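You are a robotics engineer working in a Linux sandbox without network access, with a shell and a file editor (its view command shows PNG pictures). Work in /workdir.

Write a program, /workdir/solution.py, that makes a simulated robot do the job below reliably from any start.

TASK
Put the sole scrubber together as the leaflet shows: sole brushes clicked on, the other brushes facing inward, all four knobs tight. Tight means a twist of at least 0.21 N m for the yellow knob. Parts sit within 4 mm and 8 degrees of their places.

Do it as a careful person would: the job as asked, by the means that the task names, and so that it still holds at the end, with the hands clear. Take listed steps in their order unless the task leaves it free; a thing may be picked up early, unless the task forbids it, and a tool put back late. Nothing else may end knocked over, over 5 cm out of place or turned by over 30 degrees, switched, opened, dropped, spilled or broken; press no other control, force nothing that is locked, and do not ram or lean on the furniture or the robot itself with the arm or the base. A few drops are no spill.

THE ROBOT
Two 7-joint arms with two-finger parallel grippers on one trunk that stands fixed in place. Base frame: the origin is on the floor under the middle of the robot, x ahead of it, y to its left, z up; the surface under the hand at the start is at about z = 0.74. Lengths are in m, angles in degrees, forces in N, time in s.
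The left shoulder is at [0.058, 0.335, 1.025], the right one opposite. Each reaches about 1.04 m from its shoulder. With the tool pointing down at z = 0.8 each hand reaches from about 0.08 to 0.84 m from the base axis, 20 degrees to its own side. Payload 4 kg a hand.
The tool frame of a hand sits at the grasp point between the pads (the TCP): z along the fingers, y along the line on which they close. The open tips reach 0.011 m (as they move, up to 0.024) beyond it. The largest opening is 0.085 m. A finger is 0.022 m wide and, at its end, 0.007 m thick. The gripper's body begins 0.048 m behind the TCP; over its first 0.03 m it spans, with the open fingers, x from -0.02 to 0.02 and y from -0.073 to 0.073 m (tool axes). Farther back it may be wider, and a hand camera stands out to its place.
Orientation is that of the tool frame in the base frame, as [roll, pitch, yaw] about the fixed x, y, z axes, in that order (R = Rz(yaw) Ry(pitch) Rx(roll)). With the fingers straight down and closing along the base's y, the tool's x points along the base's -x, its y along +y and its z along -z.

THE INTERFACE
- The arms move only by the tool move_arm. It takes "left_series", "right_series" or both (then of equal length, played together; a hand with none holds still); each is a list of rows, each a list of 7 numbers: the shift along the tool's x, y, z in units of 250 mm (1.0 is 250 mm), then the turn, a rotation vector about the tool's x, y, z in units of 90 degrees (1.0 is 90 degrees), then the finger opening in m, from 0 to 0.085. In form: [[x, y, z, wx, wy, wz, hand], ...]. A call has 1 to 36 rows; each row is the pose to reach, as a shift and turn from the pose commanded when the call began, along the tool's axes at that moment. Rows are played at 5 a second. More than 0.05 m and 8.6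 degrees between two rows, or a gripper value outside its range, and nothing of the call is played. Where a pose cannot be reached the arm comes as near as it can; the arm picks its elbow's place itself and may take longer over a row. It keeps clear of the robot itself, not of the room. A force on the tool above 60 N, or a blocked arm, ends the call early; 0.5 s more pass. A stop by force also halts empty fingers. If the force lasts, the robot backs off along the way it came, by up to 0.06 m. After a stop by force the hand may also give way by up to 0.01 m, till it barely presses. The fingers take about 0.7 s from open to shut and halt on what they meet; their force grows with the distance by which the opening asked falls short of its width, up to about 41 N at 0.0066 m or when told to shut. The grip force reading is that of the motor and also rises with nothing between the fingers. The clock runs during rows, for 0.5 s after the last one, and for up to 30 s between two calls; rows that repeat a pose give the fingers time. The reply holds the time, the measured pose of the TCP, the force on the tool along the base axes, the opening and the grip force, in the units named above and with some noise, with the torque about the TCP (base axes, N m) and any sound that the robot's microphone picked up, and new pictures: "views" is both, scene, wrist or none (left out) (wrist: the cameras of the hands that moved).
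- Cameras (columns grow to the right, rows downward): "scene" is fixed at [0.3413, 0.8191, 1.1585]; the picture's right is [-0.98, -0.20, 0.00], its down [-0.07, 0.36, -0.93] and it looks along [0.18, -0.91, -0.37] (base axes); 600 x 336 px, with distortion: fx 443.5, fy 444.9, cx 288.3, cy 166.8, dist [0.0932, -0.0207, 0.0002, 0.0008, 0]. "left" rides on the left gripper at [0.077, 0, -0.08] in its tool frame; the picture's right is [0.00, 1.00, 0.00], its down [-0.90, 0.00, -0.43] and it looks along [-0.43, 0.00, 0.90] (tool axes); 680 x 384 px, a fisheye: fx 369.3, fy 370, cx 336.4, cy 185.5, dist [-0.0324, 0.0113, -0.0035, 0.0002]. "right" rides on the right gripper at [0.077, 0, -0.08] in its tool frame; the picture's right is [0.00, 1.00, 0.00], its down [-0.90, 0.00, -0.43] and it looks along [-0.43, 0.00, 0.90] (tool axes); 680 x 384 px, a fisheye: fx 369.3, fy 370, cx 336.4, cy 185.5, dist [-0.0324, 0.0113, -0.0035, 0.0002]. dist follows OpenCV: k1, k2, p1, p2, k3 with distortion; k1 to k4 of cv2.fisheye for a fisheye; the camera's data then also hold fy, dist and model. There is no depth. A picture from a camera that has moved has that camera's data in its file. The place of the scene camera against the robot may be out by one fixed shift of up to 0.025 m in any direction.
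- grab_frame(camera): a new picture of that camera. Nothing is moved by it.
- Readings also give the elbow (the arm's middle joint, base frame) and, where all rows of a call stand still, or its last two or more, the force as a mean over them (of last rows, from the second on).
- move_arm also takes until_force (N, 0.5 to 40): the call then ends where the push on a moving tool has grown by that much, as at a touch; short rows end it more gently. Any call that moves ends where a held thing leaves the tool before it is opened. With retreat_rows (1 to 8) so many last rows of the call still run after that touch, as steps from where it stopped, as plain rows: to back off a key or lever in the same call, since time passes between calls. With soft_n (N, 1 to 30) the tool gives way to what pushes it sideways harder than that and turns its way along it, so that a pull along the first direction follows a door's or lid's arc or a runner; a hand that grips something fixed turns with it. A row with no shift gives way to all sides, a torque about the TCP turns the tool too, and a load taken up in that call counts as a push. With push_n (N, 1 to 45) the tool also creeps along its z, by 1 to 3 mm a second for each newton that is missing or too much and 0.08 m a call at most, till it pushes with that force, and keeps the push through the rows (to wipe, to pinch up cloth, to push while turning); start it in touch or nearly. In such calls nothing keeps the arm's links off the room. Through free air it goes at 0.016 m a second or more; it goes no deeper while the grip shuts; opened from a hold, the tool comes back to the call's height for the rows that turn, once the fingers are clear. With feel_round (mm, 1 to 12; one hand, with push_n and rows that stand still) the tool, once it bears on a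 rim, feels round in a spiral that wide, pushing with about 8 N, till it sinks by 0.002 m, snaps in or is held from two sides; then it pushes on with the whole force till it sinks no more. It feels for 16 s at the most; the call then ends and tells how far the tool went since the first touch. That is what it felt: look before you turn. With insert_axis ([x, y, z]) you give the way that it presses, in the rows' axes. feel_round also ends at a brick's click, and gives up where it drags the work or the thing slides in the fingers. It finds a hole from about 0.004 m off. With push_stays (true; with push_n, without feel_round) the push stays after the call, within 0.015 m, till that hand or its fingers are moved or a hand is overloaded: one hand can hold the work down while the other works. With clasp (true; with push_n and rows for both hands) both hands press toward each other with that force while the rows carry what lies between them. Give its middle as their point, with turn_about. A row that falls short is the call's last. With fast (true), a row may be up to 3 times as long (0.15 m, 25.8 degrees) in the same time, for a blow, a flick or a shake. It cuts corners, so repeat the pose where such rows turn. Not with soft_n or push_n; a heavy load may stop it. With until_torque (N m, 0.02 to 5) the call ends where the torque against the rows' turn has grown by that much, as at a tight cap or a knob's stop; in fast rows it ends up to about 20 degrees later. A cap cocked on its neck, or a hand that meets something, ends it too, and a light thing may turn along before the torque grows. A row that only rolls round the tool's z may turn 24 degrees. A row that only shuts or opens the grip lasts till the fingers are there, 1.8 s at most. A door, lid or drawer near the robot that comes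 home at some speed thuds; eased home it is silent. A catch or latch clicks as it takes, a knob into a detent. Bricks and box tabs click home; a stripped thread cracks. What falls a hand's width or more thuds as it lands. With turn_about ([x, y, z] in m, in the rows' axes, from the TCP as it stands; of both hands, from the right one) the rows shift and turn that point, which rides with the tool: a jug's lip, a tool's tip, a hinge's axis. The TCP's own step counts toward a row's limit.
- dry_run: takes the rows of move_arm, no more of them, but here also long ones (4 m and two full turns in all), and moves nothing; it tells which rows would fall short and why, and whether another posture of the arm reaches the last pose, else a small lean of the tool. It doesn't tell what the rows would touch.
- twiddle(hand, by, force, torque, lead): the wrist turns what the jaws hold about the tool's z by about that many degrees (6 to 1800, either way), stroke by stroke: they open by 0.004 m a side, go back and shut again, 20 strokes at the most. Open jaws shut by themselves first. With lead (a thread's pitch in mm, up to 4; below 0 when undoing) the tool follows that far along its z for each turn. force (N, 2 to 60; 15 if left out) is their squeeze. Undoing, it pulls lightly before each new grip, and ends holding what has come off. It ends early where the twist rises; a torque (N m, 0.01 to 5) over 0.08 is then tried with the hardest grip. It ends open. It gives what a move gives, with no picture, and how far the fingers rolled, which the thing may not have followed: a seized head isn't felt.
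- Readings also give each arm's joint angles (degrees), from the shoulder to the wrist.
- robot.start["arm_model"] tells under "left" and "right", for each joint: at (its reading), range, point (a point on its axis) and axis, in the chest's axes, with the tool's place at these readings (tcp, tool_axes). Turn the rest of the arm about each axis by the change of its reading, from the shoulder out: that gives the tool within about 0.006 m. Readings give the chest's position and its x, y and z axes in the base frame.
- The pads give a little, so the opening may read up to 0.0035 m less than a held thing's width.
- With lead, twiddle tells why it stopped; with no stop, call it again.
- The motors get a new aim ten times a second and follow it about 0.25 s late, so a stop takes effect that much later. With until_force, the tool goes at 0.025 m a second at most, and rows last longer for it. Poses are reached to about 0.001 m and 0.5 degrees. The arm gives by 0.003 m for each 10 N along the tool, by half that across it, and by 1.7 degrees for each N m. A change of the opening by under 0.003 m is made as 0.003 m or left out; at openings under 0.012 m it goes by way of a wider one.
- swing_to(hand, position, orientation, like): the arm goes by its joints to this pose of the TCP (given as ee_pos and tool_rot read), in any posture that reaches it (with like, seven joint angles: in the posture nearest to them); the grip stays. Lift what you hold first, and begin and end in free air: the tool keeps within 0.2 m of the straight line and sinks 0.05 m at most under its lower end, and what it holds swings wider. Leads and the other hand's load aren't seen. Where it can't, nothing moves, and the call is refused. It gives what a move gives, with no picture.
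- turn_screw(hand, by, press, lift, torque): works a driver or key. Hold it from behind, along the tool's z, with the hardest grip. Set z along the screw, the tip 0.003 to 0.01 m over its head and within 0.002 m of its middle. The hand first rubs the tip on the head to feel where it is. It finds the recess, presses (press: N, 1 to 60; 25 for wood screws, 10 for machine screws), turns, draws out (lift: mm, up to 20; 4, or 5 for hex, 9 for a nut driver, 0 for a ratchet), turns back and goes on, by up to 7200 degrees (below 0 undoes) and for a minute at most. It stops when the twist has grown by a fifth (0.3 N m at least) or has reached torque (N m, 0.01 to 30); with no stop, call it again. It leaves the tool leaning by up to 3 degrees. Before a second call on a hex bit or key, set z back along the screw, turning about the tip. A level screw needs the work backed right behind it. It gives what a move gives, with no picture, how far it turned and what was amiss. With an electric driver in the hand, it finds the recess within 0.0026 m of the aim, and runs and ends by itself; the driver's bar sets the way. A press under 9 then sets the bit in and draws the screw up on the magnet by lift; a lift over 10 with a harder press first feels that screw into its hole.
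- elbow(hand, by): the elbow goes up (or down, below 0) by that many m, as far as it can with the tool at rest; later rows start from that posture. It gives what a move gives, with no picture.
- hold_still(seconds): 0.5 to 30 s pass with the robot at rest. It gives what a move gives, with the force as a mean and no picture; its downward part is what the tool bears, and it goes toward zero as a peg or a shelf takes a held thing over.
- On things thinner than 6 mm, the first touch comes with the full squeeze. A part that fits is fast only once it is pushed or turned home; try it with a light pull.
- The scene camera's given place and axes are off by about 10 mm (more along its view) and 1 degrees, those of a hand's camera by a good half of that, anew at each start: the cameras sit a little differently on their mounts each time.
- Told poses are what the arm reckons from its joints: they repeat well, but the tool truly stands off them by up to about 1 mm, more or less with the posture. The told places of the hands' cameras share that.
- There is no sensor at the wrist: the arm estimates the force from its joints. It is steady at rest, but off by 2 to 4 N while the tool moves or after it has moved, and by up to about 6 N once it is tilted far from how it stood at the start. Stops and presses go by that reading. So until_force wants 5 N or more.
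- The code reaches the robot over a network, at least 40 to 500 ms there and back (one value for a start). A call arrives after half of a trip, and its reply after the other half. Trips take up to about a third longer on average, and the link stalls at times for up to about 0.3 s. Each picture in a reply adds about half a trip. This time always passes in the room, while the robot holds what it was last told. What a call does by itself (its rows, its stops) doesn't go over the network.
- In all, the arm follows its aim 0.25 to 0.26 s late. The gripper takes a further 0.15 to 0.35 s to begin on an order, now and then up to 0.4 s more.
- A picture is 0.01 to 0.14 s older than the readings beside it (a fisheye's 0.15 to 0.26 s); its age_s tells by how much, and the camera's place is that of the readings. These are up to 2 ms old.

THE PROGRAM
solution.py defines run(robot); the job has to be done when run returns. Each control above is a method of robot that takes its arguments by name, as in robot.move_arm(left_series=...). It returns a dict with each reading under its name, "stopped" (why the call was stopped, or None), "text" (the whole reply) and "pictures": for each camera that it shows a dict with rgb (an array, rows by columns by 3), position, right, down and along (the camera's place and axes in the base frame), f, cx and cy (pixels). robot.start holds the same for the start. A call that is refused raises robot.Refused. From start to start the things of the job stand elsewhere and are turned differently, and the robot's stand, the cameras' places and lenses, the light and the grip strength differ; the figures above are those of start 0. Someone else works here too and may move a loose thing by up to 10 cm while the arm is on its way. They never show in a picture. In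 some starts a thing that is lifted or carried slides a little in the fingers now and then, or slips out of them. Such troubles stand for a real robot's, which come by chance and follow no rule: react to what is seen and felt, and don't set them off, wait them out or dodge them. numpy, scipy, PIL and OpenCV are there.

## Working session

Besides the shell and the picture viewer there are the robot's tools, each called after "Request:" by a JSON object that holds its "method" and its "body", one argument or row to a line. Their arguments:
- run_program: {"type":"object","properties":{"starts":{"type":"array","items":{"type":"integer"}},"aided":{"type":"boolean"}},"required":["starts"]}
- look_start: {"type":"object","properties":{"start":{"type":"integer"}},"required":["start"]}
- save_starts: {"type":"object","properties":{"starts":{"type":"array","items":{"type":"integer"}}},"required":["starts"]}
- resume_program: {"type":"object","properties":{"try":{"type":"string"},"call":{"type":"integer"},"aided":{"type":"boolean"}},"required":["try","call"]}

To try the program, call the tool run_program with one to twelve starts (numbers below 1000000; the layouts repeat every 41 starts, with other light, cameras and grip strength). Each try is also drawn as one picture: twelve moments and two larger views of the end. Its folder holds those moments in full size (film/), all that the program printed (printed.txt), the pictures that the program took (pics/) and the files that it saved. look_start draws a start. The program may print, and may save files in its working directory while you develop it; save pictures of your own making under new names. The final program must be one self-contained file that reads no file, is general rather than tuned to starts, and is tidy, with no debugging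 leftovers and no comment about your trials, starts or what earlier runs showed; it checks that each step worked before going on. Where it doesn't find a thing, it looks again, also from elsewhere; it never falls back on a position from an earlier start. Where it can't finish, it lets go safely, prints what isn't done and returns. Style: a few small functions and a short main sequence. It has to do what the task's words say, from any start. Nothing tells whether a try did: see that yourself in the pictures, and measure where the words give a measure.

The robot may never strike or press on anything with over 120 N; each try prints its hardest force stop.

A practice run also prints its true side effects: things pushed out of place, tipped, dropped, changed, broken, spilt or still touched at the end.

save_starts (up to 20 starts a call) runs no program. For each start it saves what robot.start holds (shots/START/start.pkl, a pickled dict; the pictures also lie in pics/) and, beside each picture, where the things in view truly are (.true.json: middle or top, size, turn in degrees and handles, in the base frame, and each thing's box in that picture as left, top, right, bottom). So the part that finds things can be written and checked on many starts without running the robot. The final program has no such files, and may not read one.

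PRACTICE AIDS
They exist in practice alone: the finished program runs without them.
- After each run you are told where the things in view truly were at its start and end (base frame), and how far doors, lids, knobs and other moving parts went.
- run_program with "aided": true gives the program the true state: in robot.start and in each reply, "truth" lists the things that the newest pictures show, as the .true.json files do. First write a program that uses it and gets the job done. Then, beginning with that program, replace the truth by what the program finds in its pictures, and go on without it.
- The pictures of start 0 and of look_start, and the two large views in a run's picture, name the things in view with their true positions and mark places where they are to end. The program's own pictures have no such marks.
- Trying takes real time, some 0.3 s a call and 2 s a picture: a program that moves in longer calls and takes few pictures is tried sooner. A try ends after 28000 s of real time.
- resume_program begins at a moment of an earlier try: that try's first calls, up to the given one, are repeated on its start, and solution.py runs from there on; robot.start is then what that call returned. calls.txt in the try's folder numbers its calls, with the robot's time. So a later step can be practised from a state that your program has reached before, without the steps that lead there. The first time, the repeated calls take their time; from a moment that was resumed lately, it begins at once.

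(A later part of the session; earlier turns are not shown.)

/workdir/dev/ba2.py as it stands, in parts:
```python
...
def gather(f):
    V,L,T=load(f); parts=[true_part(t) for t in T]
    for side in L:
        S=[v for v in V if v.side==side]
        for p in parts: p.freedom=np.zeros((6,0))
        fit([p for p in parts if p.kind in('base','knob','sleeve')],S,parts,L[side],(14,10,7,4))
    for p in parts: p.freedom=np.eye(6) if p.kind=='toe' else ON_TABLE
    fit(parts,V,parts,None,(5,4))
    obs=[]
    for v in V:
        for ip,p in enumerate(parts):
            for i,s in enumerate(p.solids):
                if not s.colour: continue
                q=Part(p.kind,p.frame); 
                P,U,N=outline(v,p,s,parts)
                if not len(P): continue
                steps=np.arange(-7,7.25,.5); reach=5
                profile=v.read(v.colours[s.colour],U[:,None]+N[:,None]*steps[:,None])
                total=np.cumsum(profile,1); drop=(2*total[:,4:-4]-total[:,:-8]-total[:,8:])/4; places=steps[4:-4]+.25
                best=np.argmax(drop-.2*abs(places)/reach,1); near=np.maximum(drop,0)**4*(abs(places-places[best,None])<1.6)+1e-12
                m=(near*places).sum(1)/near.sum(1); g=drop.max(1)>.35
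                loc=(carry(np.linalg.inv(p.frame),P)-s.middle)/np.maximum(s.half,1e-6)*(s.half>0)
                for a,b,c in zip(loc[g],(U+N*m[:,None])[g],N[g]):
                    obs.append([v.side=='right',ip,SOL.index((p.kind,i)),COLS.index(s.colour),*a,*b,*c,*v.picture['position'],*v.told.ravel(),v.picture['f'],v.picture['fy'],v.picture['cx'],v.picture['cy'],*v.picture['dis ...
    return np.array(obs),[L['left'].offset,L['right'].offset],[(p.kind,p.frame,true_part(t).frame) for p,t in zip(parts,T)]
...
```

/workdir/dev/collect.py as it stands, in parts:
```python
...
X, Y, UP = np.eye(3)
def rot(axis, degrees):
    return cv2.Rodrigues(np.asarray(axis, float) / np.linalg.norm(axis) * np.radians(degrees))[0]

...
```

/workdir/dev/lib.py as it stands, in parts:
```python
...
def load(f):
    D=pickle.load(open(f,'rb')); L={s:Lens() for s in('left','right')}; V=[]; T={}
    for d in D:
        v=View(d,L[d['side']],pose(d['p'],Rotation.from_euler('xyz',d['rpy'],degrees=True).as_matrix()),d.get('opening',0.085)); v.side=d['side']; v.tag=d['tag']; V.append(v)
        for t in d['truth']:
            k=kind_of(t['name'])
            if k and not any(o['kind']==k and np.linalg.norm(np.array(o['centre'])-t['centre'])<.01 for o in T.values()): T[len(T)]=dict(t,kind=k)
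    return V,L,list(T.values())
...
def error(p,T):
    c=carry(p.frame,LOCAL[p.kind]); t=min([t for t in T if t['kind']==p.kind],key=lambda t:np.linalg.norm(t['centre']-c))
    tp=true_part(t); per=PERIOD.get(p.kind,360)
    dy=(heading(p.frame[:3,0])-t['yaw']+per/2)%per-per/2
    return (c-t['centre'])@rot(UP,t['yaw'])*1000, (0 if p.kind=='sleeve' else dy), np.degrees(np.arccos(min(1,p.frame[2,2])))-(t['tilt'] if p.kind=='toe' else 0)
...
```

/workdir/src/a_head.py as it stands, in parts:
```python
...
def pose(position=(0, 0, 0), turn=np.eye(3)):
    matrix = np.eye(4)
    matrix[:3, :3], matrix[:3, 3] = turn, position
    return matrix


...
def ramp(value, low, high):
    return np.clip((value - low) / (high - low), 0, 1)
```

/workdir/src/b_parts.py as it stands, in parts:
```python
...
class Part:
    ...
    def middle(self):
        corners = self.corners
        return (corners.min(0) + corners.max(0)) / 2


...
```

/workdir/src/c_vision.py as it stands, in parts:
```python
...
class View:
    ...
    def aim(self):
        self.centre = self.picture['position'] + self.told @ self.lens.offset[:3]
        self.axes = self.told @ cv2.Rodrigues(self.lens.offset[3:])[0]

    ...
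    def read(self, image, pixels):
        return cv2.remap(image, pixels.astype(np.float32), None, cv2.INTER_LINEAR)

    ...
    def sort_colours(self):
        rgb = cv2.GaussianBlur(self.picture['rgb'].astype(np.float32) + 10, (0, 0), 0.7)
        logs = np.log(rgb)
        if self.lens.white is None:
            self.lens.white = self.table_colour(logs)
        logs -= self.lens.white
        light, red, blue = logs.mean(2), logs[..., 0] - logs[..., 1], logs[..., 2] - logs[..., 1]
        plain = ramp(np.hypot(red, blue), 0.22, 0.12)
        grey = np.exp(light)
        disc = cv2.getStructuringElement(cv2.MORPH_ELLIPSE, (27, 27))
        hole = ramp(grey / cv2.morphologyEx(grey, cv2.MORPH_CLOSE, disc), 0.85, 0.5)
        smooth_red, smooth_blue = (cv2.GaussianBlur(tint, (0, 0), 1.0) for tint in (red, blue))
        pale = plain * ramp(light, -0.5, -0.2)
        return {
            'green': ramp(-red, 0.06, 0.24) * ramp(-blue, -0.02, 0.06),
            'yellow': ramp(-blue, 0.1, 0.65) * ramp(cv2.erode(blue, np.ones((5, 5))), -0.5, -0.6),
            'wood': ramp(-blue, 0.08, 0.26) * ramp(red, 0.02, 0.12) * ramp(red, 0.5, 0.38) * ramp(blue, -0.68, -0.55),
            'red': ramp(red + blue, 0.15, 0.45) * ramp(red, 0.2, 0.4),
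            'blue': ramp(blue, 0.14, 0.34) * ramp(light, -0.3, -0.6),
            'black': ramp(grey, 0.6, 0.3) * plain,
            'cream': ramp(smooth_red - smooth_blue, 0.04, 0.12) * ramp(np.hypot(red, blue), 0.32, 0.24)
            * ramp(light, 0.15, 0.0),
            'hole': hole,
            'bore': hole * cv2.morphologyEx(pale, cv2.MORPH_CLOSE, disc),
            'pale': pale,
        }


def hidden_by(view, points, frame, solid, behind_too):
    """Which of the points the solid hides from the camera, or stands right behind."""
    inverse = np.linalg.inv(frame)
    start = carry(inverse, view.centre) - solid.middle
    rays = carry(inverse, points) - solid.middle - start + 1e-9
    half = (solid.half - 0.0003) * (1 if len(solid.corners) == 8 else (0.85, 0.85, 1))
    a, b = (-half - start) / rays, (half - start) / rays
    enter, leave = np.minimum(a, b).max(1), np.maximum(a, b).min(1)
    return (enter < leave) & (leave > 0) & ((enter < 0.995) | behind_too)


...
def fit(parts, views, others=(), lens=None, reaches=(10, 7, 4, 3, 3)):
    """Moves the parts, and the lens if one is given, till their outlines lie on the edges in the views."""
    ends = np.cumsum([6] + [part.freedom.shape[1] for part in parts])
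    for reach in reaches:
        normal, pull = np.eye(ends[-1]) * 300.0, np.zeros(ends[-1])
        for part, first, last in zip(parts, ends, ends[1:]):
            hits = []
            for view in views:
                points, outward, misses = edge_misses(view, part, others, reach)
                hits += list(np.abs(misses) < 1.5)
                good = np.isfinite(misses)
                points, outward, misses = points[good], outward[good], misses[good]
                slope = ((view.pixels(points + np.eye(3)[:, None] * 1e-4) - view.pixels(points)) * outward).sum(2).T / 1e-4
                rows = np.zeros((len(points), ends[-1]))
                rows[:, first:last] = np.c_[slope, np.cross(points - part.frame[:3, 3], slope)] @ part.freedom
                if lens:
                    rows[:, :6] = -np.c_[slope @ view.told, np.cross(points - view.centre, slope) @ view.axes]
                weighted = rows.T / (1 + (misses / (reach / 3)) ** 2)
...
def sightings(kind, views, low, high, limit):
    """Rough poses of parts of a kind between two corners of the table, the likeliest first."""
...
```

```bash
cd /workdir && python - <<'E'
s=open('src/c_vision.py').read()
s=s.replace('''        grey = np.exp(light)
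        disc = cv2.getStructuringElement(cv2.MORPH_ELLIPSE, (27, 27))
        hole = ramp(grey / cv2.morphologyEx(grey, cv2.MORPH_CLOSE, disc), 0.85, 0.5)
''','''        grey = np.exp(light)
        hole = dark_spots(grey)
''')
s=s.replace("'bore': hole * cv2.morphologyEx(pale, cv2.MORPH_CLOSE, disc),","'bore': hole * cv2.morphologyEx(pale, cv2.MORPH_CLOSE, np.ones((45, 45))),")
s=s.replace('''def hidden_by(''','''def dark_spots(grey):
    """How much each pixel belongs to a small round patch that is darker than what surrounds it."""
    spots = np.zeros_like(grey)
    for size in (17, 45):
        dark = ramp(grey / cv2.morphologyEx(grey, cv2.MORPH_CLOSE, np.ones((size, size))), 0.85, 0.5)
        _, labels, boxes, _ = cv2.connectedComponentsWithStats((dark > 0.5).astype(np.uint8))
        longest = boxes[:, 2:4].max(1)
        round_ = (longest < size) & (boxes[:, 4] > 0.3 * longest ** 2)
        spots = np.maximum(spots, dark * cv2.dilate(round_[labels].astype(np.uint8), np.ones((5, 5))))
    return spots


def hidden_by(''')
s=s.replace("hits += list(np.abs(misses) < 1.5)","hits += list(np.abs(misses) < 2)")
open('src/c_vision.py','w').write(s)
E
cat > dev/t9.py <<'E'
exec(open('dev/lib.py').read())
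LOW,HIGH=np.array([.36,-.54]),np.array([.9,.46])
for f in sys.argv[1:] or sorted(glob.glob('data/s*.pkl')):
    V,L,T=load(f); V=[v for v in V if v.tag=='survey']; t0=time.time()
    rough=sightings('base',V,LOW,HIGH,1)[0]
    for side in L:
        S=[v for v in V if v.side==side]; tries=[]
        for turn in (0,90,180,270):
            b=Part('base',rough.frame@pose(turn=rot(UP,turn))); L[side].offset=np.zeros(6); [v.aim() for v in S]
            fit([b],S,(),None,(24,14)); fit([b],S,(),L[side],(20,14,10,7,4,3)); tries.append((b.match,L[side].offset,b))
        _,L[side].offset,b=max(tries,key=lambda t:t[0]); [v.aim() for v in S]
        print(f,side,'base',np.round([t[0] for t in tries],2),*np.round(error(b,T)[0],1),round(error(b,T)[1],1),(L[side].offset*1000).round(1), round(time.time()-t0,1))
    for k in COUNT:
        c=sightings(k,V,LOW,HIGH,COUNT[k]+2); o=[]
        for p in c:
            fit([p],V,[b],None,(10,7,4,3))
            e=np.linalg.norm(error(p,T)[0]) if k!='holder' else 0
            o.append('%.2f/%.2f/%d:%s'%(p.rough,p.match,p.shown,'%.1f'%e if e<8 and k!='holder' else '(%.2f %.2f)'%tuple(p.middle[:2])))
        print('  ',k,*o)
E
python dev/t9.py data/s13.pkl data/s23.pkl data/s1.pkl data/s7.pkl
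```

```text
data/s13.pkl left base [0.7  0.67 0.55 0.98] 0.2 1.3 0.0 0.4 [ 6.5 -2.   3.1 -3.7 -8.2 -7.4] 0.9
data/s13.pkl right base [0.7  0.77 0.62 1.  ] 0.0 1.2 0.0 0.4 [-0.4 -2.7 -4.5 -5.4 -3.2 -7.6] 1.6
   side 0.72/0.87/646:1.2 0.70/0.85/365:2.1 0.61/0.47/384:(0.71 -0.39) 0.57/0.41/356:(0.71 -0.43)
   toe 0.92/0.92/761:1.5 0.92/0.91/757:1.6 0.91/0.58/745:1.2 0.91/0.92/760:1.5 0.91/0.90/758:1.6 0.89/0.66/745:2.9 0.76/0.23/441:(0.74 -0.23) 0.76/0.43/327:(0.74 -0.25) 0.75/0.43/184:(0.72 -0.41) 0.71/0.67/794:2.0 0.71/0.87/753:1.7 0.68/0.64/739:2.0
   knob 0.92/1.00/253:1.0 0.91/0.96/76:1.6 0.90/1.00/238:0.8 0.88/0.90/138:1.2 0.37/0.18/50:(0.60 0.40) 0.35/0.22/50:(0.61 0.43)
   black 0.80/0.93/681:2.1 0.69/0.72/618:2.0 0.63/0.71/692:5.1 0.63/0.64/650:(0.78 0.10)
   holder 0.75/0.78/497:(0.78 0.10) 0.74/0.83/559:(0.74 0.09) 0.65/0.71/530:(0.76 0.09)
   cream 0.83/0.97/436:2.1 0.65/0.67/446:(0.75 0.21) 0.64/0.69/426:(0.78 0.22)
   sleeve 0.72/1.00/24:(0.72 -0.45) 0.67/1.00/72:0.8 0.67/1.00/20:1.6 0.64/1.00/24:0.8 0.58/0.98/42:0.7 0.55/0.86/14:(0.43 -0.32)
data/s23.pkl left base [0.72 0.73 0.59 0.99] -0.1 0.2 0.0 -0.1 [ 2.7 -0.8  3.3 -5.3 -2.1  6.8] 0.8
data/s23.pkl right base [0.59 0.8  0.68 1.  ] -0.0 0.7 0.0 0.3 [ 3.1 -3.6 16.5  2.3  1.6 -4.1] 1.6
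   side 0.79/0.78/302:2.6 0.66/0.50/327:(0.81 -0.35) 0.64/0.60/290:(0.82 -0.38) 0.58/0.86/590:0.8
   toe 0.82/0.39/190:(0.81 -0.33) 0.82/0.48/159:(0.83 -0.38) 0.81/0.36/191:(0.82 -0.37) 0.77/0.19/580:(0.59 0.21) 0.77/0.89/522:1.1 0.69/0.89/522:1.1 0.69/0.19/558:(0.59 0.21) 0.68/0.48/511:3.0 0.68/0.49/472:4.1 0.64/0.33/508:(0.59 0.21) 0.64/0.28/508:(0.58 0.21) 0.59/0.26/479:(0.58 0.21)
   knob 0.93/1.00/330:0.8 0.93/1.00/300:0.5 0.90/0.99/176:0.6 0.88/1.00/171:0.7 0.26/0.10/81:(0.73 0.41)
   black 0.77/0.84/679:2.1 0.76/0.92/416:2.0 0.60/0.57/660:(0.75 0.10) 0.60/0.62/425:(0.74 0.19)
   holder 0.70/0.75/553:(0.71 0.10) 0.69/0.70/504:(0.75 0.10) 0.63/0.73/348:(0.73 0.19)
   cream 0.83/0.81/352:2.0 0.66/0.57/349:(0.72 0.25) 0.65/0.58/349:(0.69 0.25)
   sleeve 0.65/0.96/48:0.5 0.63/1.00/80:0.9 0.62/1.00/60:1.2 0.60/1.00/72:0.8 0.56/0.46/24:(0.72 -0.53) 0.54/0.46/24:(0.64 -0.53)
data/s1.pkl left base [0.64 0.6  0.99 0.58] 1.8 0.9 0.0 -0.4 [-4.1 -0.5 -7.4  8.5 -3.9 -5.2] 0.9
data/s1.pkl right base [0.64 0.54 0.97 0.53] -0.3 0.3 0.0 -0.2 [ 2.8  2.  -2.3 -4.4 -1.4 -3.2] 1.6
   side 0.66/0.87/732:0.9 0.54/0.48/767:(0.61 -0.25) 0.53/0.53/695:(0.65 -0.27) 0.52/0.92/1122:0.4
   toe 0.94/0.74/354:0.5 0.94/0.93/282:0.5 0.94/0.74/352:0.5 0.94/0.94/278:0.4 0.90/0.54/328:0.4 0.86/0.54/327:1.7 0.77/0.35/365:(0.66 -0.28) 0.77/0.25/412:(0.65 -0.27) 0.76/0.26/387:(0.60 -0.27) 0.74/0.88/265:5.4 0.74/0.44/286:(0.46 0.23) 0.68/0.32/349:(0.45 0.22)
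   knob 0.94/0.99/267:1.4 0.93/0.95/81:1.6 0.90/0.94/159:1.1 0.80/1.00/50:2.2 0.25/0.24/101:(0.69 0.45)
   black 0.76/0.82/592:2.1 0.69/0.76/439:2.0 0.57/0.51/605:(0.64 0.20) 0.55/0.56/563:(0.68 0.20)
   holder 0.72/0.79/260:(0.52 0.26) 0.64/0.53/355:(0.62 0.25) 0.63/0.47/333:(0.66 0.25)
   cream 0.76/0.89/359:2.5 0.60/0.78/358:2.1 0.57/0.87/359:2.7
   sleeve 0.84/1.00/12:(0.53 -0.43) 0.80/1.00/12:(0.62 -0.43) 0.68/0.94/36:1.3 0.67/1.00/72:1.3 0.63/0.96/84:0.3 0.57/1.00/12:(0.37 0.34)
data/s7.pkl left base [0.67 0.67 0.53 0.93] -0.7 -0.9 0.0 -0.5 [ 2.3  6.   2.8 -5.7 10.4 -0.7] 0.7
data/s7.pkl right base [0.6  0.76 0.63 0.96] -1.6 0.1 0.0 -0.4 [  2.   -1.2  -0.2 -10.2  -1.4   7.2] 1.2
   side 0.83/0.94/299:1.4 0.69/0.86/698:1.4 0.65/0.50/254:(0.77 -0.42) 0.65/0.48/341:(0.73 -0.39)
   toe 0.87/0.27/154:(0.76 -0.42) 0.86/0.90/776:1.9 0.86/0.67/648:1.5 0.86/0.43/155:(0.76 -0.42) 0.86/0.90/775:1.9 0.86/0.26/698:(0.55 0.07) 0.86/0.90/776:2.0 0.86/0.96/654:1.8 0.82/0.43/195:(0.72 -0.39) 0.81/0.61/745:4.7 0.79/0.48/683:3.3 0.66/0.42/668:6.1
   knob 0.95/0.99/254:1.9 0.91/1.00/202:2.3 0.91/0.99/159:1.5 0.90/0.87/110:1.9 0.41/0.22/50:(0.60 0.40) 0.31/0.14/50:(0.60 0.42)
   black 0.76/0.82/798:2.8 0.68/0.78/588:2.5 0.58/0.55/818:(0.68 0.09) 0.57/0.28/459:(0.37 0.01)
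   holder 0.77/0.55/515:(0.56 0.17) 0.64/0.67/598:(0.71 0.09) 0.63/0.68/631:(0.67 0.09)
   cream 0.83/0.84/406:2.8 0.64/0.78/409:3.1 0.63/0.54/401:(0.71 0.25)
   sleeve 0.77/1.00/12:(0.78 -0.45) 0.67/0.58/12:(0.81 -0.42) 0.65/1.00/72:1.2 0.64/0.96/25:1.0 0.63/1.00/48:1.7 0.60/0.75/24:(0.59 -0.53)
```

```bash
cd /workdir && cat > src/a_head.py <<'E'
"""Puts the sole scrubber together with two arms, in the order of its leaflet."""
from collections import namedtuple
from functools import lru_cache
from itertools import islice, product

import cv2
import numpy as np
from numpy.linalg import inv, norm
from scipy.spatial.transform import Rotation

TABLE = 0.74
HOVER = 0.857       # what hangs above this height clears the posts
TRANSIT = 0.93      # swings begin and end above this height
WIDEST = 0.085
LOW, HIGH = np.array([0.36, -0.54]), np.array([0.9, 0.46])      # the part of the bench that is searched
X, Y, UP = np.eye(3)


class Trouble(Exception):
    """A step did not work out."""


def require(condition, complaint):
    if not condition:
        raise Trouble(complaint)


# ---------------------------------------------------------------- geometry

def unit(vector):
    return np.asarray(vector, float) / max(norm(vector), 1e-9)


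def rot(axis, degrees):
    return cv2.Rodrigues(unit(axis) * np.radians(degrees))[0]


def pose(position=(0, 0, 0), turn=np.eye(3)):
    matrix = np.eye(4)
    matrix[:3, :3], matrix[:3, 3] = turn, position
    return matrix


def carry(frame, points):
    return np.asarray(points) @ frame[:3, :3].T + frame[:3, 3]


def shifted(frame, shift):
    return pose(frame[:3, 3] + shift, frame[:3, :3])


def turned(frame, axis, degrees, about):
    """The frame turned round an axis through a point."""
    return pose(about, rot(axis, degrees)) @ shifted(frame, -about)


def turn_between(a, b):
    return np.degrees(norm(cv2.Rodrigues(a[:3, :3].T @ b[:3, :3])[0]))


def gap(a, b):
    return norm(a[:3, 3] - b[:3, 3])


def tilt(frame):
    return np.degrees(np.arccos(np.clip(frame[2, 2], -1, 1)))


def down(yaw, pitch=0.0):
    """Fingers down, camera on the side of yaw, fingertips leaning toward that side by pitch."""
    return rot(UP, yaw) @ np.diag([1.0, -1.0, -1.0]) @ rot(Y, pitch)


def ramp(value, low, high):
    return np.clip((value - low) / (high - low), 0, 1)


E
cat > src/b_parts.py <<'E'
# ---------------------------------------------------------------- the parts

class Solid:
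    """An upright prism of one colour; its size and the middle of its underside are given in mm."""

    def __init__(self, colour, size, foot=(0, 0, 0), sides=4):
        self.colour, self.half, self.flat = colour, np.array(size) / 2000, size[2] == 0
        self.middle = np.array(foot) / 1000 + UP * self.half[2]
        angles = (np.arange(sides) + (sides == 4) / 2) * 2 * np.pi / sides
        ring = np.c_[np.cos(angles), np.sin(angles), 0 * angles] * (2 ** 0.5 if sides == 4 else 1)
        self.corners = self.middle + np.r_[ring - UP, ring + UP] * self.half
        grid = np.array(list(product(*(np.linspace(-1, 1, int(length / 6) + 2) for length in size))))
        skin = grid[np.abs(grid).max(1) == 1]
        if sides != 4:
            skin[:, :2] /= np.maximum(norm(skin[:, :2], axis=1), 1)[:, None]
        self.skin = self.middle + skin * self.half


def spot(colour, diameter, place):
    return Solid(colour, (diameter, diameter, 0), place, 12)


POSTS = [(x, y) for y in (40, -64) for x in (-94.5, 94.5)]
STUDS = [(x, y) for y in (33, -57) for x in (0, -47, 47)]
MODELS = {
    'base': [Solid('green', (224, 220, 13)), Solid('green', (111, 26, 39), (0, 93, 0)),
             spot('hole', 12, (-47, -98, 13.5)), spot('hole', 12, (47, -98, 13.5)), spot('pale', 14, (0, -98, 13.5)),
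             *[Solid(None, (8, 8, 104), (x, y, 0)) for x, y in POSTS]],
    'holder': [Solid('black', (104, 27, 26))],
    'cream sole brush': [Solid('cream', (29, 150, 14)), Solid('cream', (24, 145, 21), (0, 0, 12))],
    'black sole brush': [Solid('black', (29, 150, 13)), Solid('black', (23, 143, 21), (0, 0, 12))],
    'toe brush': [Solid('wood', (90, 13, 85)), Solid('red', (76, 18, 37), (0, -15.5, 42))],
    'sleeve': [spot('bore', 11, (0, 0, 38)), Solid(None, (20, 20, 38), sides=12)],
    'side brush': [Solid('wood', (22, 147, 39.5), (-14, 0, 0)), Solid('blue', (27, 136, 31), (11, 0, 4)),
                   spot('hole', 11, (-14, -52, 39.5)), spot('hole', 11, (-14, 52, 39.5))],
    'knob': [Solid('yellow', (33, 33, 12), (0, 0, 7), 6), Solid('yellow', (21, 21, 7), sides=12),
             spot('hole', 9, (0, 0, 19))],
}
BASE, HOLDER, CREAM, BLACK, TOE, SLEEVE, SIDE, KNOB = MODELS
PERIOD = {HOLDER: 180, CREAM: 180, BLACK: 180, SLEEVE: 30, KNOB: 60}      # a turn that leaves it looking the same
RESTS = {TOE: [rot(X, lean) for lean in (0, 45, 67, 90)]}
ON_TABLE = np.eye(6)[:, [0, 1, 5]]

# The leaflet: each part, its place on the base, and how far it slides down into that place.
Seat = namedtuple('Seat', 'kind frame slide')
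LEAFLET = [Seat(kind, pose(np.array(place) / 1000, rot(UP, yaw)), slide / 1000) for kind, place, yaw, slide in [
    (CREAM, (0, -12, 14), 0, 7),
    *[(BLACK, (x, -12, 14), 0, 7) for x in (47, -47)],
    (TOE, (0, 93, 18), 0, 22),
    *[(SLEEVE, (x, y, 14), 0, 90) for x, y in POSTS],
    *[(SIDE, (x, -12, 53), yaw, 51) for x, yaw in ((80.5, 180), (-80.5, 0))],
    *[(KNOB, (x, y, 93), 0, 11) for x, y in POSTS]]]


class Part:
    """A thing of a kind at a pose; freedom holds the shifts and turns by which a fit may move it."""

    def __init__(self, kind, frame, solids=None):
        self.kind, self.frame, self.solids = kind, frame, solids or MODELS[kind]
        self.freedom = np.eye(6) if kind == TOE else ON_TABLE
        self.hits = self.shown = 0

    @property
    def match(self):
        return self.hits / max(self.shown, 1)

    @property
    def corners(self):
        return carry(self.frame, np.vstack([solid.corners for solid in self.solids]))

    @property
    def skin(self):
        return carry(self.frame, np.vstack([solid.skin for solid in self.solids if not solid.flat]))

    @property
    def middle(self):
        corners = self.corners
        return (corners.min(0) + corners.max(0)) / 2

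    def distance(self, points):
        """How near the points come to the boxes round its solids; below 0 inside."""
        local = carry(inv(self.frame), np.reshape(points, (-1, 3)))
        return min((np.abs(local - solid.middle) - solid.half).max(1).min(initial=1) for solid in self.solids)


def resting(kind, turn, place=(0, 0)):
    """A part turned like that, lying on the table with its middle over place."""
    part = Part(kind, pose(turn=turn))
    part.frame[:3, 3] = *(place[:2] - part.middle[:2]), TABLE - part.corners[:, 2].min()
    return part


def twins(kind, frame):
    """The poses in which a part lies just as it does in this one."""
    return [frame @ pose(turn=rot(UP, turn)) for turn in range(0, 360, PERIOD.get(kind, 360))]


def finger_reach(opening):
    """How far the fingertips stand beyond the TCP."""
    return 0.057 * np.sqrt(1 - ((opening / 2 - 0.0055) / 0.057) ** 2) - 0.033


@lru_cache(maxsize=None)
def hand_solids(millimetres):
    """Boxes round a gripper at that opening: six for the fingers, then its palm, wrist and camera."""
    half, tip = millimetres / 2, finger_reach(millimetres / 1000) * 1000
    knuckle = max(half + 32, 50)
    finger = [(22, half, half + 8, 20), (24, half, half + 15, 40), (38, half, knuckle, 60)]
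    return [*[Solid(None, (width, outer - inner, 20), (0, side * (outer + inner) / 2, tip - back))
              for width, inner, outer, back in finger for side in (1, -1)],
            Solid(None, (40, 2 * max(knuckle, 63), tip + 40), (0, 0, -100)),
            Solid(None, (84, 84, 100), (0, 0, -168)), Solid(None, (60, 50, 62), (70, 0, -130))]


def hand(tool, opening):
    return Part('hand', tool, hand_solids(round(opening * 1000)))


E
python - <<'E'
s=open('/workdir/src/c_vision.py').read()
print(s[:200])
E
cat > src/c_vision.py <<'E'
# ---------------------------------------------------------------- seeing

class Lens:
    """What is learnt about a hand camera: how it sits on its mount, and its colour cast."""

    def __init__(self):
        self.offset, self.white = np.zeros(6), None


class View:
    """One picture of a hand camera, as maps of how much each pixel shows each colour."""

    def __init__(self, picture, lens, gripper):
        self.picture, self.lens = picture, lens
        self.told = np.array([picture['right'], picture['down'], picture['along']], float).T
        self.free = np.ones(picture['rgb'].shape[:2], np.float32)
        for solid in gripper.solids[:7]:
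            shadow = self.pixels(carry(gripper.frame, solid.skin))
            cv2.fillConvexPoly(self.free, cv2.convexHull(shadow.astype(np.int32)), 0)
        self.free = cv2.erode(self.free, np.ones((5, 5) if lens.offset.any() else (25, 25)))
        self.colours = self.sort_colours()

    @property
    def centre(self):
        return self.picture['position'] + self.told @ self.lens.offset[:3]

    @property
    def axes(self):
        return self.told @ cv2.Rodrigues(self.lens.offset[3:])[0]

    def pixels(self, points):
        local, picture = (points - self.centre) @ self.axes, self.picture
        radius = np.hypot(local[..., 0], local[..., 1]) + 1e-9
        angle = np.minimum(np.arctan2(radius, local[..., 2]), 1.5)
        scale = angle * np.polyval([*picture['dist'][::-1], 1], angle * angle) / radius
        return local[..., :2] * scale[..., None] * (picture['f'], picture['fy']) + (picture['cx'], picture['cy'])

    def table_colour(self, logs):
        pixels = self.pixels(plane((0.42, -0.3), (0.8, 0.24), 0.005, TABLE))
        seen = read(logs, pixels)[read(self.free, pixels) == 1]
        return np.median(seen[seen.min(1) >= np.percentile(seen.min(1), 60)], 0)

    def sort_colours(self):
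        logs = np.log(cv2.GaussianBlur(self.picture['rgb'].astype(np.float32) + 10, (0, 0), 0.7))
        if self.lens.white is None:
            self.lens.white = self.table_colour(logs)
        logs -= self.lens.white
        light, red, blue = logs.mean(2), logs[..., 0] - logs[..., 1], logs[..., 2] - logs[..., 1]
        tint = np.hypot(red, blue)
        pale, hole = ramp(tint, 0.22, 0.12) * ramp(light, -0.5, -0.2), dark_spots(np.exp(light))
        rim = 1 - cv2.dilate(hole, np.ones((3, 3)))
        return {
            'green': ramp(-red, 0.06, 0.24) * ramp(-blue, -0.02, 0.06),
            'yellow': ramp(-blue, 0.1, 0.65) * ramp(cv2.erode(blue, np.ones((5, 5))), -0.5, -0.6),
            'wood': ramp(-blue, 0.08, 0.26) * ramp(red, 0.02, 0.12) * ramp(red, 0.5, 0.38) * ramp(blue, -0.68, -0.55),
            'red': ramp(red + blue, 0.15, 0.45) * ramp(red, 0.2, 0.4),
            'blue': ramp(blue, 0.14, 0.34) * ramp(light, -0.3, -0.6),
            'black': ramp(np.exp(light), 0.6, 0.3) * ramp(tint, 0.22, 0.12),
            'cream': ramp(blur(red - blue, 1), 0.04, 0.12) * ramp(tint, 0.32, 0.24) * ramp(light, 0.15, 0.0),
            'bore': hole * ramp(blur(pale * rim, 2) / (blur(rim, 2) + 1e-6), 0.3, 0.6),
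            'hole': hole,
            'pale': pale,
        }


def read(image, pixels):
    return cv2.remap(image, pixels.astype(np.float32), None, cv2.INTER_LINEAR)


def blur(image, sigma):
    return cv2.GaussianBlur(image, (0, 0), sigma)


def plane(low, high, cell, height):
    """A level grid of points; rows run along x, columns along y."""
    axes = [np.arange(low[i], high[i], cell) for i in (0, 1)]
    return np.stack(np.meshgrid(*axes, height, indexing='ij'), -1)[:, :, 0]


def dark_spots(grey):
    """How much each pixel belongs to a small round patch that is darker than what surrounds it."""
    spots = np.zeros_like(grey)
    for size in (17, 45):
        dark = ramp(grey / cv2.morphologyEx(grey, cv2.MORPH_CLOSE, np.ones((size, size))), 0.85, 0.5)
        _, labels, boxes, _ = cv2.connectedComponentsWithStats((dark > 0.5).astype(np.uint8))
        longest = boxes[:, 2:4].max(1)
        compact = (longest < size) & (boxes[:, 4] > 0.3 * longest ** 2)
        spots = np.maximum(spots, dark * cv2.dilate(compact[labels].astype(np.uint8), np.ones((5, 5))))
    return spots


def hidden(eye, points, part, solid, others):
    """Which points of a solid other solids hide from the eye, or merge with by having its colour."""
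    blocks = [(other, block) for other in {part, *others} for block in other.solids
              if not block.flat and not (other is part and block is solid)]
    if not blocks:
        return np.zeros(len(points), bool)
    axes = np.array([other.frame[:3, :3] for other, _ in blocks])
    middles = np.array([carry(other.frame, block.middle) for other, block in blocks])
    halves = np.array([block.half * (1 if len(block.corners) == 8 else (0.85, 0.85, 1)) for _, block in blocks]) - 3e-4
    start, rays = (eye - middles)[:, None] @ axes, (points - eye) @ axes + 1e-9
    near, far = (-halves[:, None] - start) / rays, (halves[:, None] - start) / rays
    enter, leave = np.minimum(near, far).max(2), np.maximum(near, far).min(2)
    alike = np.array([[block.colour == solid.colour] for _, block in blocks])
    return ((enter < leave) & (leave > 0) & ((enter < 0.995) | alike)).any(0)


def outline(view, part, solid, others):
    """Points of the solid's outline that the view shows, with their pixels and outward directions."""
    corners = carry(part.frame, solid.corners)
    local = (corners - view.centre) @ view.axes
    if local[:, 2].min() < 0.01 or (solid.flat and unit(view.centre - corners[0]) @ part.frame[:3, 2] < 0.3):
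        return [], [], []
    hull = corners[cv2.convexHull((local[:, :2] / local[:, 2:]).astype(np.float32), returnPoints=False).ravel()]
    sides = np.roll(hull, -1, 0) - hull
    counts = np.ceil(norm(sides, axis=1) / 0.004 + 1e-6).astype(int)
    along = np.repeat(sides, counts, 0)
    points = np.repeat(hull, counts, 0) + along * np.concatenate([(np.arange(n) + 0.5) / n for n in counts])[:, None]
    pixels = view.pixels(points)
    outward = (view.pixels(points + along * 0.01) - pixels)[:, ::-1] * (1, -1)
    outward /= norm(outward, axis=1)[:, None] + 1e-9
    shown = read(view.free, pixels[:, None] + outward[:, None] * [[-3], [3]]).min(1) == 1
    if shown.any():
        shown[shown] = ~hidden(view.centre, points[shown], part, solid, others)
    return points[shown], pixels[shown], outward[shown]


def edge_misses(view, part, others, reach):
    """Outline points, their outward directions, and how many pixels farther out the colour really ends."""
    found = [(np.zeros((0, 3)), np.zeros((0, 2)), np.zeros(0))]
    steps = np.arange(-reach - 2, reach + 2.25, 0.5)
    places = steps[4:-4] + 0.25
    for solid in part.solids:
        points, pixels, outward = outline(view, part, solid, others) if solid.colour else ([], [], [])
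        if len(points):
            total = np.cumsum(read(view.colours[solid.colour], pixels[:, None] + outward[:, None] * steps[:, None]), 1)
            drop = (2 * total[:, 4:-4] - total[:, :-8] - total[:, 8:]) / 4
            best = np.argmax(drop - 0.2 * np.abs(places) / reach, 1)
            near = np.maximum(drop, 0) ** 4 * (np.abs(places - places[best, None]) < 1.6) + 1e-12
            misses = (near * places).sum(1) / near.sum(1) + 0.5
            found.append((points, outward, np.where(drop.max(1) > 0.35, misses, np.nan)))
    return [np.concatenate(column) for column in zip(*found)]


def fit(parts, views, others=(), reaches=(10, 7, 4, 3), lens=None):
    """Moves the parts, and the lens if one is given, till their outlines lie on the edges in the views."""
    ends = np.cumsum([6] + [part.freedom.shape[1] for part in parts])
    stiffness = np.diag([1e5] * 3 + [100] * 3)
    for reach in reaches:
        normal, pull = np.zeros((ends[-1], ends[-1])), np.zeros(ends[-1])
        normal[:6, :6] = stiffness / 10
        for part, first, last in zip(parts, ends, ends[1:]):
            normal[first:last, first:last] = part.freedom.T @ stiffness @ part.freedom
            part.hits = part.shown = 0
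            for view in views:
                points, outward, misses = edge_misses(view, part, others, reach)
                part.hits += np.sum(np.abs(misses) < max(2, 0.4 / norm(view.centre - part.middle)))
                part.shown += len(misses)
                points, outward, misses = (column[np.isfinite(misses)] for column in (points, outward, misses))
                nudged = view.pixels(points + np.eye(3)[:, None] * 1e-4) - view.pixels(points)
                slope = (nudged * outward).sum(2).T / 1e-4
                rows = np.zeros((len(points), ends[-1]))
                rows[:, first:last] = np.c_[slope, np.cross(points - part.middle, slope)] @ part.freedom
                if lens:
                    rows[:, :6] = -np.c_[slope @ view.told, np.cross(points - view.centre, slope) @ view.axes]
                weighted = rows.T / (1 + (misses / (reach / 3)) ** 2)
                normal += weighted @ rows
                pull += weighted @ misses
        step = np.linalg.solve(normal, pull)
        for part, first, last in zip(parts, ends, ends[1:]):
            twist = part.freedom @ step[first:last]
            part.frame = shifted(turned(part.frame, twist[3:], np.degrees(norm(twist[3:])), part.middle), twist[:3])
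        if lens:
            lens.offset = lens.offset + step[:6]


def top_map(views, colour, grid):
    """How much of a colour the views show at the points of a grid; views from above count most."""
    total = weights = 0
    for view in views:
        pixels, rays = view.pixels(grid), view.centre - grid
        weight = (read(view.free, pixels) == 1) * (rays[..., 2] / norm(rays, axis=2)) ** 4
        total, weights = total + weight * read(view.colours[colour], pixels), weights + weight
    return (total / (weights + 1e-6)).astype(np.float32)


def paint(image, points, corner, cell):
    """Marks the convex area that the points span on a map seen from above."""
    cells = np.round((points[:, :2] - corner)[:, ::-1] / cell * 16).astype(np.int32)
    return cv2.fillConvexPoly(image, cv2.convexHull(cells), 1, shift=4)


def stencil(part, colour, cell):
    """Weights for a top map: plus on the part's solids of that colour, minus on a band round them."""
    size = int(np.abs(part.corners[:, :2]).max() / cell) + 6
    inside = np.zeros((2 * size + 1, 2 * size + 1), np.uint8)
    for solid in part.solids:
        if solid.colour == colour:
            paint(inside, carry(part.frame, solid.corners), -size * cell, cell)
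    band = cv2.dilate(inside, np.ones((9, 9))) - cv2.dilate(inside, np.ones((3, 3)))
    return (inside / inside.sum() - band / band.sum()).astype(np.float32)


def sightings(kind, rest, views, low=LOW, high=HIGH):
    """Rough poses of parts of a kind that rest like that between two corners of the bench, the likeliest first."""
    cell = {BASE: 0.005, SLEEVE: 0.0015}.get(kind, 0.0025)
    model = resting(kind, rest)
    grid = plane(low, high, cell, carry(model.frame, model.solids[0].middle)[2])
    maps = {solid.colour: top_map(views, solid.colour, grid) for solid in model.solids[:2 if kind == SIDE else 1]}
    yaws = np.arange(0, PERIOD.get(kind, 360), 30 if kind == SLEEVE else 10)
    scores = np.array([np.min([cv2.filter2D(top, -1, stencil(resting(kind, rot(UP, yaw) @ rest), colour, cell),
                                            borderType=cv2.BORDER_CONSTANT) for colour, top in maps.items()], 0)
                       for yaw in yaws])
    while scores.max() > 0.2:
        turn, row, column = np.unravel_index(scores.argmax(), scores.shape)
        yield resting(kind, rot(UP, yaws[turn]) @ rest, grid[row, column])
        alike = np.abs((yaws - yaws[turn] + 180) % 360 - 180) < (45 if kind == TOE else 361)
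        room = int(0.02 / cell)
        scores[alike, max(row - room, 0):row + room + 1, max(column - room, 0):column + room + 1] = 0


def merit(part, views):
    """How well a fitted part explains the views; the toe brush's bristles tell its head from its foot."""
    score = part.hits / (part.shown + 10)
    if part.kind == TOE:
        bristles = carry(part.frame, part.solids[1].skin)[None]
        score += 2 * np.mean([read(view.colours['red'], view.pixels(bristles)).mean() for view in views])
    return score


def find(kind, count, views, known, low=LOW, high=HIGH):
    """Up to so many parts of a kind that the views show besides the known ones."""
    def new(part, others):
        alike = [other for other in others if other.solids[0].colour == part.solids[0].colour]
        return all(other.distance(part.middle) > 0.008 for other in alike)

    tried, found = [], []
    for rest in RESTS.get(kind, [np.eye(3)]):
        fresh = (part for part in islice(sightings(kind, rest, views, low, high), 60) if new(part, known))
        tried += islice(fresh, count + 4)
    for part in tried:
        fit([part], views, known)
    for part in sorted(tried, key=lambda part: -merit(part, views)):
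        if part.match > 0.55 and part.shown > 8 and new(part, known + found):
            found.append(part)
    return found[:count]


def calibrate(lens, views, rough):
    """Learns how a lens sits from its views of the base, and returns the base; each quarter turn is tried."""
    trials = []
    for turn in (0, 90, 180, 270):
        base, lens.offset = Part(BASE, rough.frame @ pose(turn=rot(UP, turn))), np.zeros(6)
        fit([base], views, reaches=(24, 14))
        fit([base], views, reaches=(20, 14, 10, 7, 4, 3), lens=lens)
        trials.append((base, lens.offset))
    base, lens.offset = max(trials, key=lambda trial: trial[0].match)
    return base


E
cat > dev/lib.py <<'E'
import glob,pickle,time,sys
exec(''.join(open(f).read() for f in sorted(glob.glob('/workdir/src/[a-y]_*.py'))))
exec(open('/workdir/dev/common.py').read())
def load(f):
    D=pickle.load(open(f,'rb')); L={s:Lens() for s in('left','right')}; V=[]; T=[]
    for d in D:
        v=View(d,L[d['side']],hand(pose(d['p'],Rotation.from_euler('xyz',d['rpy'],degrees=True).as_matrix()),d.get('opening',0.085))); v.side=d['side']; v.tag=d['tag']; V.append(v)
        for t in d['truth']:
            k=kind_of(t['name'])
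            if k and not any(o['kind']==k and np.linalg.norm(np.array(o['centre'])-t['centre'])<.01 for o in T): T.append(dict(t,kind=k))
    return V,L,T
E
cat > dev/common.py <<'E'
np.set_printoptions(precision=4,suppress=True,linewidth=200)
def kind_of(name):
    for k in MODELS:
        if k in name and 'leaflet' not in name: return k
LOCAL={BASE:(0,0,.052),CREAM:(0,0,.018),BLACK:(0,0,.018),TOE:(0,-.010,.0425),SLEEVE:(0,0,.0195),SIDE:(0,0,.02),KNOB:(0,0,.01),HOLDER:(0,0,.013)}
def heading(v): return np.degrees(np.arctan2(v[1],v[0]))
def true_part(t):
    R=rot(UP,t['yaw'])@rot(X,t['tilt'] if t['kind']==TOE else 0)
    return Part(t['kind'],pose(np.array(t['centre'])-R@LOCAL[t['kind']],R))
def error(p,T):
    c=carry(p.frame,LOCAL[p.kind]); S=[t for t in T if kind_of(t['name'])==p.kind]
    if not S: return np.full(3,np.nan),np.nan,np.nan
    t=min(S,key=lambda t:np.linalg.norm(t['centre']-c)); per=PERIOD.get(p.kind,360)
    dy=(heading(p.frame[:3,0])-t['yaw']+per/2)%per-per/2
    return (c-t['centre'])*1000, (0 if p.kind==SLEEVE else dy), tilt(p.frame)-t['tilt']
def err(p,T):
    e,y,t=error(p,T); return '%.1f,%.1f,%.1f y%.0f t%.0f m%.2f/%d'%(*e,y,t,p.match,p.shown)
def overlay(v,parts,z=3,reach=4):
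    im=cv2.resize(v.picture['rgb'][...,::-1],None,fx=z,fy=z,interpolation=cv2.INTER_CUBIC)
    m=cv2.resize(v.free,None,fx=z,fy=z)<.5; im[m]=im[m]//2+40
    for p in parts:
        P,N,M=edge_misses(v,p,parts,reach); U=v.pixels(P)
        for u,n,m in zip(U,N,M):
            cv2.circle(im,tuple(np.round((u+.5)*z-.5).astype(int)),1,(0,255,0) if abs(m)<2 else (0,0,255),-1)
    return im
E
cat > dev/t9.py <<'E'
exec(open('dev/lib.py').read())
COUNT={SIDE:2,TOE:1,KNOB:4,BLACK:2,HOLDER:1,CREAM:1,SLEEVE:4}
for f in sys.argv[1:] or sorted(glob.glob('data/s*.pkl')):
    V,L,T=load(f); V=[v for v in V if v.tag=='survey']; t0=time.time()
    rough=next(sightings(BASE,np.eye(3),V)); o=[]
    for side in L:
        b=calibrate(L[side],[v for v in V if v.side==side],rough); o.append(err(b,T))
    known=[b]
    for k in COUNT:
        F=find(k,COUNT[k],V,known); known+=F
        if len(F)<COUNT[k]: o.append('MISSING '+k)
    for side in L: fit([p for p in known if p.kind in(BASE,KNOB,SLEEVE,SIDE)],[v for v in V if v.side==side],known,(4,3),L[side])
    fit(known,V,known,(4,3))
    print(f,*o,'%.1fs'%(time.time()-t0))
    print('   ',' '.join('%s:%.1f/%.2f'%(p.kind[:3],norm(error(p,T)[0]),p.match) for p in known),'| toe',[err(p,T) for p in known if p.kind==TOE],[(p.middle.round(3),round(heading(p.frame[:3,0]))) for p in known if p.kind==HOLDER])
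E
python dev/t9.py
```

```text
# ---------------------------------------------------------------- seeing

class Lens:
    """What is learnt about a hand camera: how it sits on its mount, and its colour cast."""

    def __init__(se
data/s1.pkl -1.6,-1.2,0.0 y-0 t0 m1.00/919 0.4,-0.3,0.0 y-0 t0 m0.97/893 9.5s
    bas:0.8/0.97 sid:0.3/0.88 sid:0.3/0.83 toe:1.5/0.92 kno:0.9/0.97 kno:0.9/0.95 kno:1.2/0.97 kno:2.0/1.00 bla:0.6/0.93 bla:0.7/0.90 hol:nan/0.89 cre:1.4/0.90 sle:1.1/1.00 sle:0.5/0.93 sle:1.1/0.87 sle:1.1/0.94 | toe ['-0.6,0.3,-1.3 y-0 t-1 m0.92/271'] [(array([0.515, 0.264, 0.753]), 90)]
data/s13.pkl 1.4,-0.1,0.0 y0 t0 m0.97/841 1.3,0.0,0.0 y0 t0 m1.00/793 10.1s
    bas:1.2/0.98 sid:1.2/0.84 sid:1.7/0.84 toe:1.0/0.92 kno:0.8/1.00 kno:0.8/1.00 kno:1.4/0.96 kno:0.9/0.89 bla:0.9/0.90 bla:0.4/0.79 hol:nan/0.67 cre:0.8/0.97 sle:0.9/1.00 sle:0.9/1.00 sle:1.0/1.00 sle:1.5/1.00 | toe ['1.0,0.3,0.2 y-0 t2 m0.92/731'] [(array([0.563, 0.165, 0.753]), 88)]
data/s14.pkl -0.5,0.8,0.0 y0 t0 m1.00/770 -0.6,-0.1,0.0 y0 t0 m0.99/864 8.2s
    bas:0.6/0.99 sid:0.3/0.93 sid:0.6/0.93 toe:1.4/0.99 kno:1.1/1.00 kno:1.0/1.00 kno:1.4/1.00 kno:1.5/1.00 bla:1.9/0.96 bla:1.8/0.99 hol:nan/0.78 cre:1.4/0.95 sle:1.0/1.00 sle:1.1/1.00 sle:0.6/1.00 sle:1.1/1.00 | toe ['0.6,0.8,-1.0 y0 t1 m0.99/146'] [(array([0.614, 0.316, 0.753]), 87)]
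data/s19.pkl -0.2,-0.2,0.0 y-1 t0 m0.99/855 0.7,-0.6,0.0 y-0 t0 m0.99/801 MISSING toe brush MISSING holder 9.2s
    bas:0.6/0.99 sid:0.9/0.89 sid:0.9/0.91 kno:0.7/1.00 kno:0.4/1.00 kno:0.3/1.00 kno:0.6/1.00 bla:0.8/0.94 bla:0.5/0.83 cre:0.5/0.71 sle:0.9/1.00 sle:0.6/1.00 sle:0.8/1.00 sle:1.1/0.83 | toe [] []
data/s23.pkl 0.2,0.1,0.0 y-0 t0 m0.99/864 0.7,0.1,0.0 y0 t0 m1.00/716 9.9s
    bas:0.5/1.00 sid:1.2/0.86 sid:2.6/0.88 toe:2.4/0.90 kno:0.8/1.00 kno:0.1/1.00 kno:0.8/1.00 kno:0.6/1.00 bla:0.7/0.91 bla:0.9/0.81 hol:nan/0.63 cre:0.0/0.82 sle:1.1/1.00 sle:1.0/1.00 sle:1.4/1.00 sle:0.8/0.98 | toe ['1.6,0.6,-1.7 y-0 t1 m0.90/499'] [(array([0.615, 0.164, 0.753]), 87)]
data/s3.pkl 0.8,-0.1,0.0 y-0 t0 m1.00/900 0.5,0.3,0.0 y0 t0 m1.00/910 9.9s
    bas:0.6/1.00 sid:0.9/0.94 sid:1.6/0.94 toe:1.7/0.97 kno:0.3/1.00 kno:0.2/1.00 kno:0.2/0.99 kno:0.8/1.00 bla:0.9/0.94 bla:1.2/0.84 hol:nan/0.70 cre:1.0/0.77 sle:0.6/1.00 sle:0.9/1.00 sle:0.8/1.00 sle:0.6/1.00 | toe ['0.1,0.5,-1.6 y-0 t1 m0.97/558'] [(array([0.564, 0.215, 0.753]), 89)]
data/s41.pkl 0.7,-0.2,0.0 y0 t0 m0.99/872 0.1,-1.4,0.0 y-0 t0 m1.00/896 9.7s
    bas:0.9/0.99 sid:0.7/0.96 sid:0.6/0.95 toe:2.7/0.93 kno:0.5/1.00 kno:1.0/1.00 kno:0.5/1.00 kno:0.5/1.00 bla:1.1/0.90 bla:1.1/0.88 hol:nan/0.53 cre:1.3/0.94 sle:1.0/1.00 sle:1.2/1.00 sle:1.3/1.00 sle:0.7/1.00 | toe ['0.2,0.4,-2.7 y-0 t1 m0.93/382'] [(array([0.513, 0.215, 0.753]), 87)]
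data/s5.pkl 0.0,-0.3,0.0 y-0 t0 m1.00/791 -0.4,0.7,0.0 y0 t0 m1.00/876 MISSING holder 8.2s
    bas:0.3/1.00 sid:0.6/0.93 sid:0.4/0.92 toe:1.1/0.87 kno:0.7/1.00 kno:1.4/1.00 kno:1.2/1.00 kno:1.0/1.00 bla:0.9/0.97 bla:0.3/0.94 cre:0.7/0.98 sle:1.0/1.00 sle:0.8/1.00 sle:1.0/1.00 sle:0.8/0.97 | toe ['-0.6,-0.1,0.9 y-1 t1 m0.87/410'] []
data/s57.pkl 1.1,0.0,0.0 y-0 t0 m0.99/854 0.7,-0.2,0.0 y-0 t0 m0.99/880 9.5s
    bas:0.9/0.99 sid:1.2/0.92 sid:1.0/0.88 toe:1.6/0.86 kno:0.8/1.00 kno:0.9/1.00 kno:0.3/1.00 kno:0.8/1.00 bla:1.4/0.87 bla:1.0/0.83 hol:nan/0.65 cre:0.5/0.98 sle:1.0/1.00 sle:0.5/1.00 sle:1.2/1.00 sle:0.9/0.98 | toe ['1.0,0.9,-0.9 y-1 t2 m0.86/248'] [(array([0.516, 0.265, 0.753]), 89)]
data/s7.pkl -0.8,0.7,0.0 y-0 t0 m0.93/856 0.1,1.6,0.0 y-0 t0 m0.96/777 8.2s
    bas:1.3/0.98 sid:1.4/0.94 sid:1.0/0.85 toe:1.0/0.90 kno:2.2/1.00 kno:1.7/0.99 kno:1.4/1.00 kno:1.9/0.89 bla:1.8/0.83 bla:1.3/0.81 hol:nan/0.62 cre:1.9/0.76 sle:1.3/1.00 sle:1.8/1.00 sle:1.4/0.87 sle:1.2/0.96 | toe ['0.2,1.0,0.1 y1 t1 m0.90/747'] [(array([0.563, 0.166, 0.753]), 90)]
data/s9.pkl 0.1,-1.4,0.0 y-0 t0 m0.99/796 0.4,-0.1,0.0 y0 t0 m1.00/675 7.2s
    bas:0.8/0.99 sid:1.5/0.94 sid:1.6/0.92 toe:2.0/0.95 kno:1.4/1.00 kno:1.1/0.99 kno:0.9/1.00 kno:1.2/1.00 bla:1.4/0.86 bla:1.1/0.85 hol:nan/0.58 cre:1.0/0.89 sle:0.9/1.00 sle:1.2/1.00 sle:1.4/1.00 sle:1.3/0.67 | toe ['0.4,-1.0,-1.6 y179 t-0 m0.95/501'] [(array([0.564, 0.114, 0.753]), 90)]
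```

```bash
cd /workdir && cat > dev/t10.py <<'E'
exec(open('dev/lib.py').read())
rows=[]
for f,hp in (('data/s19.pkl',None),('data/s9.pkl',(.564,.114)),('data/s41.pkl',(.513,.215)),('data/s14.pkl',(.614,.316))):
    V,L,T=load(f); V=[v for v in V if v.tag=='survey']
    rough=next(sightings(BASE,np.eye(3),V))
    for side in L: b=calibrate(L[side],[v for v in V if v.side==side],rough)
    toe=[true_part(t) for t in T if t['kind']==TOE][0]; parts=[toe]
    if hp: parts.append(resting(HOLDER,rot(UP,90),np.array(hp)))
    fit(parts,V,parts)
    print(f,toe.middle,[p.match for p in parts],merit(toe,V))
    for r in RESTS[TOE][:1]: print([(p.middle.round(3)) for p in islice(sightings(TOE,r,V),8)])
    row=[]
    for v in V:
        u=v.pixels(toe.middle)
        if not(-20<u[0]<700 and -20<u[1]<400): continue
        im=overlay(v,parts,3); red=cv2.resize(v.colours['red'],None,fx=3,fy=3); im[red>.5]=(255,0,255)
        row.append(cv2.getRectSubPix(im,(400,400),tuple(map(float,u*3))))
    row=(row+[row[0]*0]*5)[:5]; rows.append(np.hstack(row))
cv2.imwrite('dev/a.png',np.vstack(rows))
E
python dev/t10.py
```

```text
data/s19.pkl [0.6045 0.166  0.7879] [np.float64(0.8603773584905661)] 1.7730278542323141
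[array([ 0.62 , -0.415,  0.782]), array([ 0.605, -0.415,  0.782]), array([ 0.628, -0.228,  0.782]), array([ 0.573, -0.235,  0.782]), array([ 0.625, -0.245,  0.782]), array([ 0.573, -0.253,  0.782]), array([0.755, 0.367, 0.782]), array([0.763, 0.375, 0.782])]
data/s9.pkl [0.4375 0.1011 0.7557] [np.float64(0.9032258064516129), np.float64(0.5487571701720841)] 0.8905949585653106
[array([ 0.683, -0.473,  0.782]), array([ 0.665, -0.475,  0.782]), array([ 0.69 , -0.415,  0.782]), array([ 0.675, -0.413,  0.782]), array([ 0.67 , -0.445,  0.782]), array([ 0.685, -0.45 ,  0.782]), array([ 0.708, -0.308,  0.782]), array([ 0.708, -0.29 ,  0.782])]
data/s41.pkl [0.4526 0.1842 0.7547] [np.float64(0.9104859335038363), np.float64(0.5411764705882353)] 0.8956384841315541
[array([ 0.533, -0.263,  0.782]), array([ 0.585, -0.29 ,  0.782]), array([ 0.585, -0.273,  0.782]), array([ 0.533, -0.28 ,  0.782]), array([ 0.558, -0.268,  0.782]), array([ 0.56 , -0.285,  0.782]), array([ 0.62 , -0.198,  0.782]), array([ 0.623, -0.183,  0.782])]
data/s14.pkl [0.583  0.3538 0.7581] [np.float64(0.9863013698630136), np.float64(0.7852760736196319)] 0.9287294094235852
[array([ 0.675, -0.265,  0.782]), array([ 0.708, -0.22 ,  0.782]), array([ 0.715, -0.228,  0.782]), array([ 0.683, -0.273,  0.782]), array([ 0.693, -0.243,  0.782]), array([ 0.7  , -0.25 ,  0.782]), array([ 0.67 , -0.09 ,  0.782]), array([ 0.723, -0.095,  0.782])]
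```

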